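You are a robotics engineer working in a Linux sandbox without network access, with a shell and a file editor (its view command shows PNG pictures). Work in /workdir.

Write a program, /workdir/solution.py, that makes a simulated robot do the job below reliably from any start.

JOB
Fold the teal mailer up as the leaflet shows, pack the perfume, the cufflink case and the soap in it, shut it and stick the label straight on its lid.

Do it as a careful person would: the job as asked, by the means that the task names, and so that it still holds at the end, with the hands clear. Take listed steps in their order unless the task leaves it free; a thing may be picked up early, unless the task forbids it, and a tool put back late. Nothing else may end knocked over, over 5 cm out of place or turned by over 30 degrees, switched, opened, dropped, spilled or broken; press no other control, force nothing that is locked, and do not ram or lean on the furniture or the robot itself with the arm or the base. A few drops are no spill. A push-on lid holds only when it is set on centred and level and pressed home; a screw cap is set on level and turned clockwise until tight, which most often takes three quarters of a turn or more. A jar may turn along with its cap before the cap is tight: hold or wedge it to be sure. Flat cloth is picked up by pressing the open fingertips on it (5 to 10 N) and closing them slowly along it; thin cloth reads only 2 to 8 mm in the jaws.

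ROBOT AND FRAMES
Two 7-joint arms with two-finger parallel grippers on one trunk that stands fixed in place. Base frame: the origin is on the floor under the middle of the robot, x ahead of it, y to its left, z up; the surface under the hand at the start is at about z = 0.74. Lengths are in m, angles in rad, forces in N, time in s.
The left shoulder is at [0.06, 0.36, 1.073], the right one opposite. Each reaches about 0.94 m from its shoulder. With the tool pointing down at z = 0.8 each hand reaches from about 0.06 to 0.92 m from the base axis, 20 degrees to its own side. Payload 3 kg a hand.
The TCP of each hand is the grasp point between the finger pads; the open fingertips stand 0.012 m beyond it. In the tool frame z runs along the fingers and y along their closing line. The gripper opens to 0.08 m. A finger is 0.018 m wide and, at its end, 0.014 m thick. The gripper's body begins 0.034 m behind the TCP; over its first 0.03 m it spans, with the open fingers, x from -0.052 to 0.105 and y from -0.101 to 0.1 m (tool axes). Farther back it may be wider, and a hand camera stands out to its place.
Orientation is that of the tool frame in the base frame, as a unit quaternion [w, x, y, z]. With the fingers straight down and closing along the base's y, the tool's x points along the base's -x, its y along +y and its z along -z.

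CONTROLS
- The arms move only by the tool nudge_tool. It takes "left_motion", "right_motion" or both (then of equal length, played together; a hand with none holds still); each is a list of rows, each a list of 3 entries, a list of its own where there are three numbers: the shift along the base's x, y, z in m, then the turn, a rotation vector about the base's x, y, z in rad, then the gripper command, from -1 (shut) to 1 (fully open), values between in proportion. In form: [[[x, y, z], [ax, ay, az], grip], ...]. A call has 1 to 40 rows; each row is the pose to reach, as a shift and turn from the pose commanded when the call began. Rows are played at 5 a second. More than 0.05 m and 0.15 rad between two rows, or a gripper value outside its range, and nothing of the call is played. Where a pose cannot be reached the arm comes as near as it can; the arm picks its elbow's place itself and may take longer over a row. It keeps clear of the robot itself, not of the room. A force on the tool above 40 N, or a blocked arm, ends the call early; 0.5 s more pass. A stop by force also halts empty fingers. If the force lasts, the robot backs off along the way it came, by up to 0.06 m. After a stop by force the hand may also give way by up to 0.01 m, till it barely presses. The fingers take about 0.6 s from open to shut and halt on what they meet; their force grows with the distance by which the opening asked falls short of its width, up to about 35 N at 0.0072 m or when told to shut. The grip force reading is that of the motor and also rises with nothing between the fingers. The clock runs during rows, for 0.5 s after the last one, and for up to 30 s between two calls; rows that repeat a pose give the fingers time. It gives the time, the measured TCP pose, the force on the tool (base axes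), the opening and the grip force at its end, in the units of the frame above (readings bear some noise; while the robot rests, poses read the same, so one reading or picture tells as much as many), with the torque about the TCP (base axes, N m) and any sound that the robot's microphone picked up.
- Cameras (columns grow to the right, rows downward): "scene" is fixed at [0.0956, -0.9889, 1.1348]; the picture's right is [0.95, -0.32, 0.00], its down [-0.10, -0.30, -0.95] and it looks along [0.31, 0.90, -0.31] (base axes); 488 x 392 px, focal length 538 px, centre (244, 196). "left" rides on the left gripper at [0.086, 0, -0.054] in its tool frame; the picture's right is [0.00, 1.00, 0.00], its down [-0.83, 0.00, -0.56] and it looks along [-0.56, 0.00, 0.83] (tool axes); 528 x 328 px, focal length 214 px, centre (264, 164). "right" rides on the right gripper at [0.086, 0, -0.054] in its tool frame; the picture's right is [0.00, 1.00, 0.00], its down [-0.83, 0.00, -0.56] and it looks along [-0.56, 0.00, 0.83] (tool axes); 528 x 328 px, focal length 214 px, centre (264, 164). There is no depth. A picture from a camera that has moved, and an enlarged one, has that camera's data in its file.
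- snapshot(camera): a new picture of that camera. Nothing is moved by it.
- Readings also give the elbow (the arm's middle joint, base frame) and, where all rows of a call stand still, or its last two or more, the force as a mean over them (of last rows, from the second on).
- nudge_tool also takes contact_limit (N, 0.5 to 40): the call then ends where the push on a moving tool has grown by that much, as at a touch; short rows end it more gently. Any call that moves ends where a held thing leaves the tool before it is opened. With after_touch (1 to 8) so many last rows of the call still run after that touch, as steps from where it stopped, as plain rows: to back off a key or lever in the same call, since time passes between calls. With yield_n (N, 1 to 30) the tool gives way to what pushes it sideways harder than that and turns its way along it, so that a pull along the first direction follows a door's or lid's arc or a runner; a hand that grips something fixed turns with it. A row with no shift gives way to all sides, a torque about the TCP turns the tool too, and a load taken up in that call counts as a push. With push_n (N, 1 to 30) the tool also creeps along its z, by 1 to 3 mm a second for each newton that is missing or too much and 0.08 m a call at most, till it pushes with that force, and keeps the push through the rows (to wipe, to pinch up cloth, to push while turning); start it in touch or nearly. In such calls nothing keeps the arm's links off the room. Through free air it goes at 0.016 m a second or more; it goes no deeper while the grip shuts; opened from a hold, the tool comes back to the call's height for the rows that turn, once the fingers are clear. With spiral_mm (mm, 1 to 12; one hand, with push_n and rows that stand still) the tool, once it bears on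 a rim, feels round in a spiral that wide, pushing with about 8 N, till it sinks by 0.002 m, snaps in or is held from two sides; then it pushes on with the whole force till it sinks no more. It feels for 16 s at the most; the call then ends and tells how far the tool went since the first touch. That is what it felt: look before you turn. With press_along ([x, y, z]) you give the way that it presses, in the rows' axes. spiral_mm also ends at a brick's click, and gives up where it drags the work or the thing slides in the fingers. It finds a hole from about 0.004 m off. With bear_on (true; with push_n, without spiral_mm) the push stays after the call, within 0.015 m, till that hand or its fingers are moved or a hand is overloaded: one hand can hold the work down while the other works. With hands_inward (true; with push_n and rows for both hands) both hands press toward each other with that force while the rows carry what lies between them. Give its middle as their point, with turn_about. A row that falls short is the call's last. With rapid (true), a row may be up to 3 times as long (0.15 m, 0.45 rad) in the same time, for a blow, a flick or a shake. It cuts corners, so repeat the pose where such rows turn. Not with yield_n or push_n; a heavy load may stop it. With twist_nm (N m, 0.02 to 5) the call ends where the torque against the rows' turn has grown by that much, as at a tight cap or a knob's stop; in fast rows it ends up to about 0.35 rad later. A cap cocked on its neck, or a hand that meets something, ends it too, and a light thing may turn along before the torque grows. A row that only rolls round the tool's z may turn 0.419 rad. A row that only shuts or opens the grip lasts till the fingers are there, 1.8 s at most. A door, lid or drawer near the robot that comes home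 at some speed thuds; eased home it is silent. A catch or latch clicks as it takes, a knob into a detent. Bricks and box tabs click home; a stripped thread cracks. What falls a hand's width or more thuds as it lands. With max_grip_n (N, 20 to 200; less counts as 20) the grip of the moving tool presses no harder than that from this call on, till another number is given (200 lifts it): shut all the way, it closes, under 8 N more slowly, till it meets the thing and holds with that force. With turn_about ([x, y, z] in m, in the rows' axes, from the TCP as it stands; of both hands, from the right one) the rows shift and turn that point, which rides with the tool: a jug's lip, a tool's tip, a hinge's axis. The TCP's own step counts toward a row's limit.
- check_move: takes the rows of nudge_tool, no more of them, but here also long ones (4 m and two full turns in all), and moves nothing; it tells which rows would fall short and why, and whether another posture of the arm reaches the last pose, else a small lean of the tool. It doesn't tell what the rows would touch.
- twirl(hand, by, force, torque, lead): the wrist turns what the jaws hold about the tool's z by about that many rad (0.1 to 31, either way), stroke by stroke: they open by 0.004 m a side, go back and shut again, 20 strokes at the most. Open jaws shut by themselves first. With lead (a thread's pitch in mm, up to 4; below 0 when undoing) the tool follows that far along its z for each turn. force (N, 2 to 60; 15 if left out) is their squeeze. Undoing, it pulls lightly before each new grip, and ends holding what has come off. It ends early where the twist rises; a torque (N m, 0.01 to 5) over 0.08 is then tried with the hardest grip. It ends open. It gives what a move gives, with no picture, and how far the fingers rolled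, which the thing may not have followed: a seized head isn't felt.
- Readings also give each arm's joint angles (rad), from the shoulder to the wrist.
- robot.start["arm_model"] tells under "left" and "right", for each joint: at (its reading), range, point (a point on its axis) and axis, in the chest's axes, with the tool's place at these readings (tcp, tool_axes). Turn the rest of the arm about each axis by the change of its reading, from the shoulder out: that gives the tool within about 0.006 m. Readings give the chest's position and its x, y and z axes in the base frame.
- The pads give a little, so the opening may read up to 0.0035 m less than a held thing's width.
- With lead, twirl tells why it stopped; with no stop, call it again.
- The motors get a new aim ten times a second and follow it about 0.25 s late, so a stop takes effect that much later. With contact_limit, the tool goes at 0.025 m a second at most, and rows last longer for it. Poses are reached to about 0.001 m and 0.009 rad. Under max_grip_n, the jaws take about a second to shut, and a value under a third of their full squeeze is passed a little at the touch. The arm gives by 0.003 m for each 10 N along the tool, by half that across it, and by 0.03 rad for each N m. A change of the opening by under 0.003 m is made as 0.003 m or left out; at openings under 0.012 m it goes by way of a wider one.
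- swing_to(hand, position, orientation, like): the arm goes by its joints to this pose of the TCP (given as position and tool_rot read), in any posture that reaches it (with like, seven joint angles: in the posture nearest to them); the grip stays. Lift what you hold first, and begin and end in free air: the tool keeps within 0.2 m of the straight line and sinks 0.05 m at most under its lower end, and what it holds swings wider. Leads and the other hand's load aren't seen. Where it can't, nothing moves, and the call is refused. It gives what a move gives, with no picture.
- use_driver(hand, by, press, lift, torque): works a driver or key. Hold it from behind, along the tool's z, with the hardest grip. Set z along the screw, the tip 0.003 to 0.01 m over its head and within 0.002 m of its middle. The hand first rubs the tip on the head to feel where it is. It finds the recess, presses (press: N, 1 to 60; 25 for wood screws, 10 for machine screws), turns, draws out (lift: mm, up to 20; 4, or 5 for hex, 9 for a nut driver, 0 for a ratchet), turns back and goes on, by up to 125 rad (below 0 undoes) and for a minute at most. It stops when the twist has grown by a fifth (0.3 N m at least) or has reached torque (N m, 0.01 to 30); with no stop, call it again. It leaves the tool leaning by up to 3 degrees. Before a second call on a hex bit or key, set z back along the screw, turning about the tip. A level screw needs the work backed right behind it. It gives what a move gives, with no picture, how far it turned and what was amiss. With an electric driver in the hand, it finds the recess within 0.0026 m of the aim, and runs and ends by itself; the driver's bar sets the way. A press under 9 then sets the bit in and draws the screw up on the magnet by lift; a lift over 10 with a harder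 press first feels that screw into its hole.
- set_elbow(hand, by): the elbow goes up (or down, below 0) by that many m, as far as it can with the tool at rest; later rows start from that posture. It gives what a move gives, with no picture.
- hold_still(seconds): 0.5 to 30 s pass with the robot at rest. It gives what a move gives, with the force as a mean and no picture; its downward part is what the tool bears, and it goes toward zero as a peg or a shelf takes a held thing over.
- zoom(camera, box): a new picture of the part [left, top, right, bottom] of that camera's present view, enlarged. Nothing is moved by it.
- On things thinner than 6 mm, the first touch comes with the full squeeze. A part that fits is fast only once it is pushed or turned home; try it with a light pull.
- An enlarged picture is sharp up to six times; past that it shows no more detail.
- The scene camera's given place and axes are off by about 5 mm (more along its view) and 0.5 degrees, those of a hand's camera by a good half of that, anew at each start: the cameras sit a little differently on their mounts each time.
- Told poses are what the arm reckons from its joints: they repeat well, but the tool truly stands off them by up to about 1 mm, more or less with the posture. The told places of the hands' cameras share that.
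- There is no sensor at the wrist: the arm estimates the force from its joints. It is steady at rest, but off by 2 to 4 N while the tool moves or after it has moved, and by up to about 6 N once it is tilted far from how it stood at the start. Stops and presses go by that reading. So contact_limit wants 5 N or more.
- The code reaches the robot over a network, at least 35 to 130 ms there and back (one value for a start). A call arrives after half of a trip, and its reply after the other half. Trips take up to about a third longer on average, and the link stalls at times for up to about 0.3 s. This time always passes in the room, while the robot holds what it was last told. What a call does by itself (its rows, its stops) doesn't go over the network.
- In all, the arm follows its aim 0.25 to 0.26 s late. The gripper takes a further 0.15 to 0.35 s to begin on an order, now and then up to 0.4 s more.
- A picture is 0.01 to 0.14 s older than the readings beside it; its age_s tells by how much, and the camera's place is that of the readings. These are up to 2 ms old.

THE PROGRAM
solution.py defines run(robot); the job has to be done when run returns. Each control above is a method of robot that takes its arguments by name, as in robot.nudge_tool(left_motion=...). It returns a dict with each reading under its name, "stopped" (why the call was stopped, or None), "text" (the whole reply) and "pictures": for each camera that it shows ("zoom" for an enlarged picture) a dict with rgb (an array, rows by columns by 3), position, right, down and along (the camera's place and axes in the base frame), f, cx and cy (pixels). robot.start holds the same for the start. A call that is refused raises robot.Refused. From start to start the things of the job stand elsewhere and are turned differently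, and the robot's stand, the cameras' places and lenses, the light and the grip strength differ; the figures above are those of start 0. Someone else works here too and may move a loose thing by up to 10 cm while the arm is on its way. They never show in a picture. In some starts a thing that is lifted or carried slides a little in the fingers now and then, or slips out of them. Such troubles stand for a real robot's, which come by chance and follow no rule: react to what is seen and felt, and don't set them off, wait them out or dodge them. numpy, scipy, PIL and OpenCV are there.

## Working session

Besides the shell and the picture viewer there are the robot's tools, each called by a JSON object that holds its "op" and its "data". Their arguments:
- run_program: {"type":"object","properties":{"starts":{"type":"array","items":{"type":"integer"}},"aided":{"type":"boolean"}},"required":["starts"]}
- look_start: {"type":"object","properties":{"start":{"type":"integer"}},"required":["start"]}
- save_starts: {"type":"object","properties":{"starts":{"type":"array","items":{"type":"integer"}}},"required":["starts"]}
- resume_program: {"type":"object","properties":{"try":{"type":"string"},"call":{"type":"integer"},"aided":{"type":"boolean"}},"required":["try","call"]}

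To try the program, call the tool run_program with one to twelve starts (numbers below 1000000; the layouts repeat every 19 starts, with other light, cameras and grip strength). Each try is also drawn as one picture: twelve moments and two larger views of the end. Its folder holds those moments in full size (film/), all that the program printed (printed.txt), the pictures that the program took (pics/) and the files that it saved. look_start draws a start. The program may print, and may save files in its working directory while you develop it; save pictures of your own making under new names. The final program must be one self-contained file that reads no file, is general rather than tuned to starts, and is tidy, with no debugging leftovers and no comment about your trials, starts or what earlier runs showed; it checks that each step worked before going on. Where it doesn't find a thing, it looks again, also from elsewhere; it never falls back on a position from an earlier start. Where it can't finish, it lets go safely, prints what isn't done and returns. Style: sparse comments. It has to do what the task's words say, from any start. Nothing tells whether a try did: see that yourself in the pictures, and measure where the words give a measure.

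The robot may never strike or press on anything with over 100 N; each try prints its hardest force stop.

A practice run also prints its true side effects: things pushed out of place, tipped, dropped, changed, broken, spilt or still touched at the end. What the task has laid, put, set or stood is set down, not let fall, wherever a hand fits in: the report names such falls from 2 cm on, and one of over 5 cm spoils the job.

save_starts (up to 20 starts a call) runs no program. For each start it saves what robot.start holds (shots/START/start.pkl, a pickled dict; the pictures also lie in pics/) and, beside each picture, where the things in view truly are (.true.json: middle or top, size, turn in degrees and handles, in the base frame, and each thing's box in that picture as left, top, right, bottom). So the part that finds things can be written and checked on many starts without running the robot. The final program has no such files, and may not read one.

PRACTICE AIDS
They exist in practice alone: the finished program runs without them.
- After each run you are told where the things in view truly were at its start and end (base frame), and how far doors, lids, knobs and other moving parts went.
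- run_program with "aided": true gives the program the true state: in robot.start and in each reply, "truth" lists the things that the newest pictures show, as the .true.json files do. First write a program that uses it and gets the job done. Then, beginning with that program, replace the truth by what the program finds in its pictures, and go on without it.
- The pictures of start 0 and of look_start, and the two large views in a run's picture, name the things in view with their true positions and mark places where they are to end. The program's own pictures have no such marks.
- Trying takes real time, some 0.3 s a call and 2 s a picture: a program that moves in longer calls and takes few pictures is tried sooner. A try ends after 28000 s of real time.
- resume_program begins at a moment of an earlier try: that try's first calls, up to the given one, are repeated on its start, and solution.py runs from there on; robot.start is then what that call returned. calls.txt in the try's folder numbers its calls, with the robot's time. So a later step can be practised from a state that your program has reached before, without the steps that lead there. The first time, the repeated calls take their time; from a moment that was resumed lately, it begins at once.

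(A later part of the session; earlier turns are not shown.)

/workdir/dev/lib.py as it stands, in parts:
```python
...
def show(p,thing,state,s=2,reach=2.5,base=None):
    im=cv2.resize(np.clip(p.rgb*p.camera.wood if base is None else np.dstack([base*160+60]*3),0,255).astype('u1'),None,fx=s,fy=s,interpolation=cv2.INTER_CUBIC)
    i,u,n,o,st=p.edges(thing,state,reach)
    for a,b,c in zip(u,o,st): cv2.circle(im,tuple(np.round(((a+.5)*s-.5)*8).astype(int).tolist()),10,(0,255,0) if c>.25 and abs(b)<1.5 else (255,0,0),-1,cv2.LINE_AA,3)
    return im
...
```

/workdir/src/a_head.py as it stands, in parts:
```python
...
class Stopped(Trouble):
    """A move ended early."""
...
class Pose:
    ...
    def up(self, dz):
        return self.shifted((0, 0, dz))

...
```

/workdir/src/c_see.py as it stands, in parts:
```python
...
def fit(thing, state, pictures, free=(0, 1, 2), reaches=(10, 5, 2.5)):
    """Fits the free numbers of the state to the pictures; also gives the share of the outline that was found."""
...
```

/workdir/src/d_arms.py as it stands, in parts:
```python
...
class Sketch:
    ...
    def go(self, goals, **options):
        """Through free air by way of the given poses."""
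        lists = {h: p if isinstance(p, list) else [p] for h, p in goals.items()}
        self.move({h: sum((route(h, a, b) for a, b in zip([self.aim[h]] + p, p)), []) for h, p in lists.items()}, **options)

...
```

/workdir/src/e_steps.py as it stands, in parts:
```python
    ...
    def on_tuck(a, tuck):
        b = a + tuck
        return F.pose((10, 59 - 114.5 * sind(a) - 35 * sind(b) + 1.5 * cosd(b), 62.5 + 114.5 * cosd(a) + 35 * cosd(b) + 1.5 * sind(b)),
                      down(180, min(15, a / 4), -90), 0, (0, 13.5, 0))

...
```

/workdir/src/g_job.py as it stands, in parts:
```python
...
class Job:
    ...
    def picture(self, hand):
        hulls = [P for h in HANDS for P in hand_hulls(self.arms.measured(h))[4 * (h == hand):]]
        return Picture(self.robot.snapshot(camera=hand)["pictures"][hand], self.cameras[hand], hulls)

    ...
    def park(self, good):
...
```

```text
truly, at the start (base frame, m): teal mailer middle [0.519, 0.013, 0.741], turned -117.0 degrees; perfume middle [0.721, 0.167, 0.751], turned 149.0 degrees; teal mailer inside top [0.523, 0.011, 0.743], turned -117.0 degrees; cufflink case middle [0.647, 0.266, 0.75], turned 118.0 degrees; soap middle [0.458, 0.368, 0.749], turned 159.0 degrees; label middle [0.664, -0.324, 0.815], turned -97.0 degrees; teal mailer left inner wall middle [0.604, 0.182, 0.741], turned to 0.0 degrees (shut 90.0, open 0.0); teal mailer left wall top middle [0.589, 0.152, 0.741], turned to 0.0 degrees (shut 90.0, open 0.0); teal mailer left outer wall middle [0.574, 0.122, 0.741], turned to -0.0 degrees (shut 90.0, open 0.0); teal mailer left front ear middle [0.491, 0.154, 0.741], turned to -0.0 degrees (shut 90.0, open 0.0); teal mailer right lid wing middle [0.633, -0.158, 0.741], turned to 0.0 degrees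 (shut 90.0, open 0.0); label feeder middle [0.705, -0.329, 0.777], turned -97.0 degrees; teal mailer lid middle [0.678, -0.066, 0.741], turned to -0.0 degrees (shut 90.0, open 0.0); teal mailer tuck flap middle [0.753, -0.104, 0.741], turned to -0.0 degrees (shut 90.0, open 0.0); teal mailer left back ear middle [0.649, 0.075, 0.741], turned to 0.0 degrees (shut 90.0, open 0.0); teal mailer right back ear middle [0.547, -0.128, 0.741], turned to 0.0 degrees (shut 90.0, open 0.0)
truly, at the end (base frame, m): teal mailer middle [0.519, 0.013, 0.741], turned -117.0 degrees; perfume middle [0.668, 0.286, 0.762], turned 168.0 degrees; teal mailer inside top [0.523, 0.011, 0.743], turned -117.0 degrees; cufflink case middle [0.719, 0.29, 0.75], turned 90.0 degrees; soap middle [0.458, 0.368, 0.749], turned 159.0 degrees; label middle [0.664, -0.324, 0.815], turned -97.0 degrees; teal mailer left front ear middle [0.491, 0.154, 0.741], turned to -0.0 degrees (shut 90.0, open 0.0); teal mailer right inner wall middle [0.434, -0.155, 0.741], turned to 0.0 degrees (shut 90.0, open 0.0); teal mailer right wall top middle [0.449, -0.126, 0.741], turned to 0.0 degrees (shut 90.0, open 0.0); teal mailer right outer wall middle [0.464, -0.095, 0.741], turned to -0.0 degrees (shut 90.0, open 0.0); teal mailer right back ear middle [0.547, -0.128, 0.741], turned to 0.0 degrees (shut 90.0, open 0.0); teal mailer left outer wall middle [0.574, 0.122, 0.741], turned to -0.0 degrees (shut 90.0, open 0.0); teal mailer front wall middle [0.439, 0.053, 0.741], turned to 0.0 degrees (shut 90.0, open 0.0); teal mailer left wall top middle [0.589, 0.152, 0.741], turned to 0.0 degrees (shut 90.0, open 0.0); teal mailer left inner wall middle [0.604, 0.182, 0.741], turned to 0.0 degrees (shut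 90.0, open 0.0); teal mailer right front ear middle [0.389, -0.049, 0.741], turned to -0.0 degrees (shut 90.0, open 0.0)
truly, parts that move: teal mailer left inner wall turns from 90 (shut) to 0 (open) degrees: 0 at the start, 0 to 0 on the way, 0 at the end; teal mailer left wall top turns from 90 (shut) to 0 (open) degrees: 0 at the start, 0 to 0 on the way, 0 at the end; teal mailer left outer wall turns from 90 (shut) to 0 (open) degrees: -0 at the start, -0 to -0 on the way, -0 at the end; teal mailer left front ear turns from 90 (shut) to 0 (open) degrees: -0 at the start, -0 to -0 on the way, -0 at the end; teal mailer right lid wing turns from 90 (shut) to 0 (open) degrees: 0 at the start, 0 to 0 on the way, 0 at the end; teal mailer lid turns from 90 (shut) to 0 (open) degrees: -0 at the start, -0 to -0 on the way, -0 at the end; teal mailer tuck flap turns from 90 (shut) to 0 (open) degrees: -0 at the start, -0 to -0 on the way, -0 at the end; teal mailer left back ear turns from 90 (shut) to 0 (open) degrees: 0 at the start, 0 to 0 on the way, 0 at the end
Not done: fold the mailer, pack it, shut it, label it (the perfume is in the way).
3:clear_space t=113

start 32: the program ran to its end; ended at 1090 s after 555 calls; force stops 0; side effects: none; picture: runs/081_start32/film.png
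truly, at the start (base frame, m): teal mailer middle [0.384, 0.047, 0.741], turned -105.0 degrees; perfume middle [0.35, 0.379, 0.751], turned -155.0 degrees; teal mailer inside top [0.387, 0.046, 0.743], turned -105.0 degrees; cufflink case middle [0.492, 0.363, 0.75], turned 98.0 degrees; soap middle [0.567, 0.214, 0.749], turned 152.0 degrees; label middle [0.528, -0.254, 0.815], turned -112.0 degrees; teal mailer right back ear middle [0.438, -0.086, 0.741], turned to 0.0 degrees (shut 90.0, open 0.0); teal mailer back wall middle [0.47, 0.023, 0.741], turned to -0.0 degrees (shut 90.0, open 0.0); teal mailer right lid wing middle [0.528, -0.099, 0.741], turned to 0.0 degrees (shut 90.0, open 0.0); teal mailer lid middle [0.555, -0.001, 0.741], turned to -0.0 degrees (shut 90.0, open 0.0); teal mailer right outer wall middle [0.351, -0.071, 0.741], turned to -0.0 degrees (shut 90.0, open 0.0); teal mailer tuck flap middle [0.636, -0.023, 0.741], turned to -0.0 degrees (shut 90.0, open 0.0); teal mailer right wall top middle [0.342, -0.103, 0.741], turned to 0.0 degrees (shut 90.0, open 0.0); teal mailer left lid wing middle [0.583, 0.098, 0.741], turned to 0.0 degrees (shut 90.0, open 0.0); teal mailer left back ear middle [0.499, 0.133, 0.741], turned to 0.0 degrees (shut 90.0, open 0.0); teal mailer right inner wall middle [0.333, -0.135, 0.741], turned to 0.0 degrees (shut 90.0, open 0.0)
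truly, at the end (base frame, m): label middle [0.496, 0.067, 0.802], turned -83.0 degrees; teal mailer right wall top middle [0.506, 0.01, 0.803], turned to 77.9 degrees (shut 90.0, open 0.0); teal mailer left wall top middle [0.48, 0.183, 0.803], turned to 77.5 degrees (shut 90.0, open 0.0); teal mailer right lid wing middle [0.505, 0.018, 0.778], turned to 90.8 degrees (shut 90.0, open 0.0); teal mailer right outer wall middle [0.506, 0.006, 0.772], turned to 89.7 degrees (shut 90.0, open 0.0); teal mailer left outer wall middle [0.479, 0.186, 0.772], turned to 89.7 degrees (shut 90.0, open 0.0); teal mailer right inner wall middle [0.505, 0.013, 0.774], turned to 101.2 degrees (shut 90.0, open 0.0); teal mailer left inner wall middle [0.48, 0.179, 0.774], turned to 101.7 degrees (shut 90.0, open 0.0); teal mailer lid middle [0.494, 0.096, 0.8], turned to 91.5 degrees (shut 90.0, open 0.0); teal mailer front wall middle [0.434, 0.088, 0.772], turned to 89.6 degrees (shut 90.0, open 0.0); label feeder middle [0.567, -0.269, 0.777], turned -112.0 degrees; leaflet middle [0.762, 0.165, 0.873], turned -86.0 degrees
truly, parts that move: teal mailer right back ear turns from 90 (shut) to 0 (open) degrees: 0 at the start, -20.7 to 90.8 on the way, 89.5 at the end; teal mailer back wall turns from 90 (shut) to 0 (open) degrees: -0 at the start, -0 to 145.3 on the way, 90.8 at the end; teal mailer right lid wing turns from 90 (shut) to 0 (open) degrees: 0 at the start, 0 to 160.8 on the way, 90.8 at the end; teal mailer lid turns from 90 (shut) to 0 (open) degrees: -0 at the start, -2.1 to 91.5 on the way, 91.5 at the end; teal mailer right outer wall turns from 90 (shut) to 0 (open) degrees: -0 at the start, -0 to 90.5 on the way, 89.7 at the end; teal mailer tuck flap turns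 from 90 (shut) to 0 (open) degrees: -0 at the start, -0 to 103.8 on the way, 88.1 at the end; teal mailer right wall top turns from 90 (shut) to 0 (open) degrees: 0 at the start, -0.1 to 79.6 on the way, 77.9 at the end; teal mailer left lid wing turns from 90 (shut) to 0 (open) degrees: 0 at the start, -13.8 to 160.5 on the way, 90.6 at the end
20:stick t=1090

start 33: the program ran to its end; ended at 984 s after 491 calls; force stops 1, the hardest at 40 N; side effects: none; picture: runs/081_start33/film.png
truly, at the start (base frame, m): teal mailer middle [0.436, -0.068, 0.741], turned -176.0 degrees; perfume middle [0.524, 0.227, 0.751], turned 131.0 degrees; teal mailer inside top [0.437, -0.072, 0.743], turned -176.0 degrees; cufflink case middle [0.607, 0.119, 0.75], turned -32.0 degrees; soap middle [0.415, 0.246, 0.749], turned 44.0 degrees; label middle [0.608, -0.464, 0.815], turned -65.0 degrees; teal mailer left lid wing middle [0.552, -0.238, 0.741], turned to 0.0 degrees (shut 90.0, open 0.0); teal mailer left back ear middle [0.556, -0.148, 0.741], turned to 0.0 degrees (shut 90.0, open 0.0); teal mailer left inner wall middle [0.624, -0.054, 0.741], turned to 0.0 degrees (shut 90.0, open 0.0); teal mailer left wall top middle [0.591, -0.056, 0.741], turned to 0.0 degrees (shut 90.0, open 0.0); leaflet middle [0.838, 0.185, 0.873], turned -92.0 degrees; teal mailer left outer wall middle [0.557, -0.059, 0.741], turned to -0.0 degrees (shut 90.0, open 0.0); teal mailer lid middle [0.45, -0.245, 0.741], turned to -0.0 degrees (shut 90.0, open 0.0); label feeder middle [0.645, -0.446, 0.777], turned -65.0 degrees; teal mailer back wall middle [0.443, -0.158, 0.741], turned to -0.0 degrees (shut 90.0, open 0.0); teal mailer tuck flap middle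 [0.457, -0.329, 0.741], turned to -0.0 degrees (shut 90.0, open 0.0)
truly, at the end (base frame, m): label middle [0.521, 0.049, 0.802], turned -69.0 degrees; teal mailer right wall top middle [0.547, -0.004, 0.803], turned to 77.8 degrees (shut 90.0, open 0.0); teal mailer left wall top middle [0.48, 0.158, 0.803], turned to 76.9 degrees (shut 90.0, open 0.0); teal mailer right lid wing middle [0.544, 0.004, 0.778], turned to 90.9 degrees (shut 90.0, open 0.0); teal mailer right inner wall middle [0.545, 0.0, 0.774], turned to 101.3 degrees (shut 90.0, open 0.0); teal mailer right outer wall middle [0.548, -0.007, 0.772], turned to 89.7 degrees (shut 90.0, open 0.0); teal mailer left outer wall middle [0.478, 0.161, 0.772], turned to 89.7 degrees (shut 90.0, open 0.0); teal mailer left inner wall middle [0.481, 0.155, 0.774], turned to 102.3 degrees (shut 90.0, open 0.0); teal mailer lid middle [0.514, 0.078, 0.8], turned to 91.5 degrees (shut 90.0, open 0.0); teal mailer front wall middle [0.459, 0.055, 0.772], turned to 89.6 degrees (shut 90.0, open 0.0); teal mailer back wall middle [0.567, 0.1, 0.772], turned to 90.8 degrees (shut 90.0, open 0.0); leaflet middle [0.838, 0.185, 0.873], turned -92.0 degrees; label feeder middle [0.645, -0.446, 0.777], turned -64.0 degrees
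truly, parts that move: teal mailer left lid wing turns from 90 (shut) to 0 (open) degrees: 0 at the start, -14.7 to 159.6 on the way, 90.4 at the end; teal mailer left back ear turns from 90 (shut) to 0 (open) degrees: 0 at the start, -20.2 to 92.6 on the way, 89.5 at the end; teal mailer left inner wall turns from 90 (shut) to 0 (open) degrees: 0 at the start, 0 to 123.3 on the way, 102.3 at the end; teal mailer left wall top turns from 90 (shut) to 0 (open) degrees: 0 at the start, 0 to 79.9 on the way, 76.9 at the end; teal mailer left outer wall turns from 90 (shut) to 0 (open) degrees: -0 at the start, -0 to 90.4 on the way, 89.7 at the end; teal mailer lid turns from 90 (shut) to 0 (open) degrees: -0 at the start, -2 to 91.5 on the way, 91.5 at the end; teal mailer back wall turns from 90 (shut) to 0 (open) degrees: -0 at the start, -0 to 145.1 on the way, 90.8 at the end; teal mailer tuck flap turns from 90 (shut) to 0 (open) degrees: -0 at the start, -0 to 98 on the way, 88.1 at the end
20:stick t=984

start 34: the program ran to its end; ended at 866 s after 416 calls; force stops 0; side effects: none; picture: runs/081_start34/film.png
truly, at the start (base frame, m): teal mailer middle [0.372, -0.081, 0.741], turned -110.0 degrees; perfume middle [0.607, 0.147, 0.751], turned -85.0 degrees; teal mailer inside top [0.376, -0.082, 0.743], turned -110.0 degrees; cufflink case middle [0.476, 0.359, 0.75], turned -166.0 degrees; soap middle [0.422, 0.212, 0.749], turned 13.0 degrees; label middle [0.619, -0.403, 0.815], turned -89.0 degrees; teal mailer right lid wing middle [0.505, -0.238, 0.741], turned to 0.0 degrees (shut 90.0, open 0.0); teal mailer tuck flap middle [0.618, -0.17, 0.741], turned to -0.0 degrees (shut 90.0, open 0.0); teal mailer lid middle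 [0.539, -0.141, 0.741], turned to -0.0 degrees (shut 90.0, open 0.0); label feeder middle [0.66, -0.402, 0.777], turned -89.0 degrees; teal mailer left inner wall middle [0.436, 0.097, 0.741], turned to 0.0 degrees (shut 90.0, open 0.0); teal mailer right back ear middle [0.416, -0.218, 0.741], turned to 0.0 degrees (shut 90.0, open 0.0); teal mailer back wall middle [0.456, -0.111, 0.741], turned to -0.0 degrees (shut 90.0, open 0.0); teal mailer left wall top middle [0.425, 0.065, 0.741], turned to 0.0 degrees (shut 90.0, open 0.0); teal mailer left lid wing middle [0.574, -0.046, 0.741], turned to 0.0 degrees (shut 90.0, open 0.0); teal mailer left outer wall middle [0.413, 0.033, 0.741], turned to -0.0 degrees (shut 90.0, open 0.0)
truly, at the end (base frame, m): label middle [0.481, -0.026, 0.802], turned -79.0 degrees; teal mailer right wall top middle [0.492, -0.083, 0.803], turned to 78.9 degrees (shut 90.0, open 0.0); teal mailer left wall top middle [0.463, 0.09, 0.803], turned to 77.5 degrees (shut 90.0, open 0.0); teal mailer right lid wing middle [0.491, -0.074, 0.778], turned to 90.9 degrees (shut 90.0, open 0.0); teal mailer right outer wall middle [0.493, -0.086, 0.772], turned to 89.6 degrees (shut 90.0, open 0.0); teal mailer right inner wall middle [0.492, -0.079, 0.774], turned to 100.3 degrees (shut 90.0, open 0.0); teal mailer left outer wall middle [0.462, 0.094, 0.772], turned to 89.7 degrees (shut 90.0, open 0.0); teal mailer left inner wall middle [0.464, 0.087, 0.774], turned to 101.7 degrees (shut 90.0, open 0.0); teal mailer lid middle [0.478, 0.004, 0.8], turned to 91.5 degrees (shut 90.0, open 0.0); teal mailer front wall middle [0.419, -0.006, 0.772], turned to 89.5 degrees (shut 90.0, open 0.0); label feeder middle [0.66, -0.402, 0.777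], turned -88.0 degrees; leaflet middle [0.847, 0.116, 0.873], turned -90.0 degrees
truly, parts that move: teal mailer right lid wing turns from 90 (shut) to 0 (open) degrees: 0 at the start, 0 to 160.7 on the way, 90.9 at the end; teal mailer tuck flap turns from 90 (shut) to 0 (open) degrees: -0 at the start, -0.5 to 101.7 on the way, 88.1 at the end; teal mailer lid turns from 90 (shut) to 0 (open) degrees: -0 at the start, -1.7 to 91.5 on the way, 91.5 at the end; teal mailer left inner wall turns from 90 (shut) to 0 (open) degrees: 0 at the start, 0 to 124.8 on the way, 101.7 at the end; teal mailer right back ear turns from 90 (shut) to 0 (open) degrees: 0 at the start, -18.8 to 90.1 on the way, 89.5 at the end; teal mailer back wall turns from 90 (shut) to 0 (open) degrees: -0 at the start, -0 to 144.6 on the way, 90.8 at the end; teal mailer left wall top turns from 90 (shut) to 0 (open) degrees: 0 at the start, 0 to 80.4 on the way, 77.5 at the end; teal mailer left lid wing turns from 90 (shut) to 0 (open) degrees: 0 at the start, -13.9 to 159.8 on the way, 90.7 at the end
20:stick t=866

start 35: the program ran to its end; ended at 1017 s after 500 calls; force stops 1, the hardest at 41 N; side effects: none; picture: runs/081_start35/film.png
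truly, at the start (base frame, m): teal mailer middle [0.472, -0.152, 0.741], turned 128.0 degrees; perfume middle [0.422, 0.263, 0.751], turned -171.0 degrees; teal mailer inside top [0.469, -0.154, 0.743], turned 128.0 degrees; cufflink case middle [0.503, 0.171, 0.75], turned -146.0 degrees; soap middle [0.33, 0.169, 0.749], turned 2.0 degrees; label middle [0.401, -0.466, 0.815], turned -124.0 degrees; leaflet middle [0.789, 0.122, 0.873], turned -88.0 degrees; teal mailer left outer wall middle [0.547, -0.247, 0.741], turned to -0.0 degrees (shut 90.0, open 0.0); teal mailer left wall top middle [0.568, -0.274, 0.741], turned to 0.0 degrees (shut 90.0, open 0.0); teal mailer left inner wall middle [0.588, -0.3, 0.741], turned to 0.0 degrees (shut 90.0, open 0.0); teal mailer left front ear middle [0.611, -0.187, 0.741], turned to -0.0 degrees (shut 90.0, open 0.0); teal mailer left back ear middle [0.473, -0.295, 0.741], turned to 0.0 degrees (shut 90.0, open 0.0); teal mailer front wall middle [0.542, -0.097, 0.741], turned to 0.0 degrees (shut 90.0, open 0.0); teal mailer back wall middle [0.401, -0.207, 0.741], turned to -0.0 degrees (shut 90.0, open 0.0); teal mailer left lid wing middle [0.394, -0.342, 0.741], turned to 0.0 degrees (shut 90.0, open 0.0); teal mailer lid middle [0.332, -0.261, 0.741], turned to -0.0 degrees (shut 90.0, open 0.0)
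truly, at the end (base frame, m): label middle [0.515, -0.019, 0.802], turned -83.0 degrees; teal mailer right wall top middle [0.521, -0.077, 0.803], turned to 78.3 degrees (shut 90.0, open 0.0); teal mailer left wall top middle [0.499, 0.097, 0.803], turned to 77.1 degrees (shut 90.0, open 0.0); teal mailer right lid wing middle [0.521, -0.068, 0.778], turned to 91.6 degrees (shut 90.0, open 0.0); teal mailer right outer wall middle [0.522, -0.08, 0.772], turned to 89.7 degrees (shut 90.0, open 0.0); teal mailer right inner wall middle [0.521, -0.073, 0.774], turned to 100.9 degrees (shut 90.0, open 0.0); teal mailer left outer wall middle [0.499, 0.1, 0.772], turned to 89.7 degrees (shut 90.0, open 0.0); teal mailer left inner wall middle [0.5, 0.093, 0.774], turned to 102.1 degrees (shut 90.0, open 0.0); teal mailer lid middle [0.511, 0.01, 0.8], turned to 91.5 degrees (shut 90.0, open 0.0); teal mailer front wall middle [0.452, 0.003, 0.772], turned to 89.6 degrees (shut 90.0, open 0.0); leaflet middle [0.789, 0.122, 0.873], turned -88.0 degrees; label feeder middle [0.435, -0.489, 0.777], turned -124.0 degrees
truly, parts that move: teal mailer left outer wall turns from 90 (shut) to 0 (open) degrees: -0 at the start, -0 to 90.5 on the way, 89.7 at the end; teal mailer left wall top turns from 90 (shut) to 0 (open) degrees: 0 at the start, 0 to 79.6 on the way, 77.1 at the end; teal mailer left inner wall turns from 90 (shut) to 0 (open) degrees: 0 at the start, 0 to 126.9 on the way, 102.1 at the end; teal mailer left front ear turns from 90 (shut) to 0 (open) degrees: -0 at the start, -27.9 to 90 on the way, 89.5 at the end; teal mailer left back ear turns from 90 (shut) to 0 (open) degrees: 0 at the start, -18.4 to 90.1 on the way, 89.5 at the end; teal mailer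 front wall turns from 90 (shut) to 0 (open) degrees: 0 at the start, 0 to 146.8 on the way, 89.6 at the end; teal mailer back wall turns from 90 (shut) to 0 (open) degrees: -0 at the start, -0 to 144.4 on the way, 90.8 at the end; teal mailer left lid wing turns from 90 (shut) to 0 (open) degrees: 0 at the start, -13.3 to 160.9 on the way, 89.8 at the end
20:stick t=1017

start 36: the program ran to its end; ended at 963 s after 460 calls; force stops 0; side effects: none; picture: runs/081_start36/film.png
truly, at the start (base frame, m): teal mailer middle [0.374, -0.132, 0.741], turned -91.0 degrees; perfume middle [0.437, 0.256, 0.751], turned -125.0 degrees; teal mailer inside top [0.378, -0.132, 0.743], turned -91.0 degrees; cufflink case middle [0.491, 0.057, 0.75], turned -160.0 degrees; soap middle [0.342, 0.14, 0.749], turned 169.0 degrees; label middle [0.558, -0.414, 0.815], turned -62.0 degrees; label feeder middle [0.595, -0.394, 0.777], turned -62.0 degrees; teal mailer right lid wing middle [0.551, -0.237, 0.741], turned to 0.0 degrees (shut 90.0, open 0.0); teal mailer right back ear middle [0.46, -0.247, 0.741], turned to 0.0 degrees (shut 90.0, open 0.0); leaflet middle [0.759, 0.108, 0.873], turned -82.0 degrees; teal mailer right wall top middle [0.372, -0.288, 0.741], turned to 0.0 degrees (shut 90.0, open 0.0); teal mailer right inner wall middle [0.371, -0.321, 0.741], turned to 0.0 degrees (shut 90.0, open 0.0); teal mailer right outer wall middle [0.372, -0.254, 0.741], turned to -0.0 degrees (shut 90.0, open 0.0); teal mailer lid middle [0.551, -0.135, 0.741], turned to -0.0 degrees (shut 90.0, open 0.0); teal mailer back wall middle [0.464, -0.134, 0.741], turned to -0.0 degrees (shut 90.0, open 0.0); teal mailer tuck flap middle [0.635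, -0.136, 0.741], turned to -0.0 degrees (shut 90.0, open 0.0)
truly, at the end (base frame, m): label middle [0.47, 0.091, 0.802], turned -80.0 degrees; teal mailer right wall top middle [0.481, 0.035, 0.803], turned to 78.8 degrees (shut 90.0, open 0.0); teal mailer left wall top middle [0.454, 0.208, 0.803], turned to 77.1 degrees (shut 90.0, open 0.0); teal mailer right lid wing middle [0.48, 0.043, 0.778], turned to 91.3 degrees (shut 90.0, open 0.0); teal mailer right outer wall middle [0.481, 0.031, 0.772], turned to 89.7 degrees (shut 90.0, open 0.0); teal mailer left outer wall middle [0.454, 0.211, 0.772], turned to 89.7 degrees (shut 90.0, open 0.0); teal mailer right inner wall middle [0.48, 0.038, 0.774], turned to 100.4 degrees (shut 90.0, open 0.0); teal mailer left inner wall middle [0.455, 0.204, 0.774], turned to 102.0 degrees (shut 90.0, open 0.0); teal mailer lid middle [0.468, 0.121, 0.8], turned to 91.5 degrees (shut 90.0, open 0.0); teal mailer front wall middle [0.409, 0.112, 0.772], turned to 89.6 degrees (shut 90.0, open 0.0); teal mailer back wall middle [0.525, 0.13, 0.772], turned to 90.8 degrees (shut 90.0, open 0.0); leaflet middle [0.759, 0.108, 0.873], turned -82.0 degrees; label feeder middle [0.595, -0.394, 0.777], turned -62.0 degrees
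truly, parts that move: teal mailer right lid wing turns from 90 (shut) to 0 (open) degrees: 0 at the start, 0 to 161.3 on the way, 91.3 at the end; teal mailer right back ear turns from 90 (shut) to 0 (open) degrees: 0 at the start, -19.7 to 90.2 on the way, 89.5 at the end; teal mailer right wall top turns from 90 (shut) to 0 (open) degrees: 0 at the start, -0.1 to 80.3 on the way, 78.8 at the end; teal mailer right inner wall turns from 90 (shut) to 0 (open) degrees: 0 at the start, 0 to 126.9 on the way, 100.4 at the end; teal mailer right outer wall turns from 90 (shut) to 0 (open) degrees: -0 at the start, -0 to 90.5 on the way, 89.7 at the end; teal mailer lid turns from 90 (shut) to 0 (open) degrees: -0 at the start, -1.6 to 91.5 on the way, 91.5 at the end; teal mailer back wall turns from 90 (shut) to 0 (open) degrees: -0 at the start, -0 to 144.9 on the way, 90.8 at the end; teal mailer tuck flap turns from 90 (shut) to 0 (open) degrees: -0 at the start, -0 to 102.2 on the way, 88.1 at the end
20:stick t=963
```

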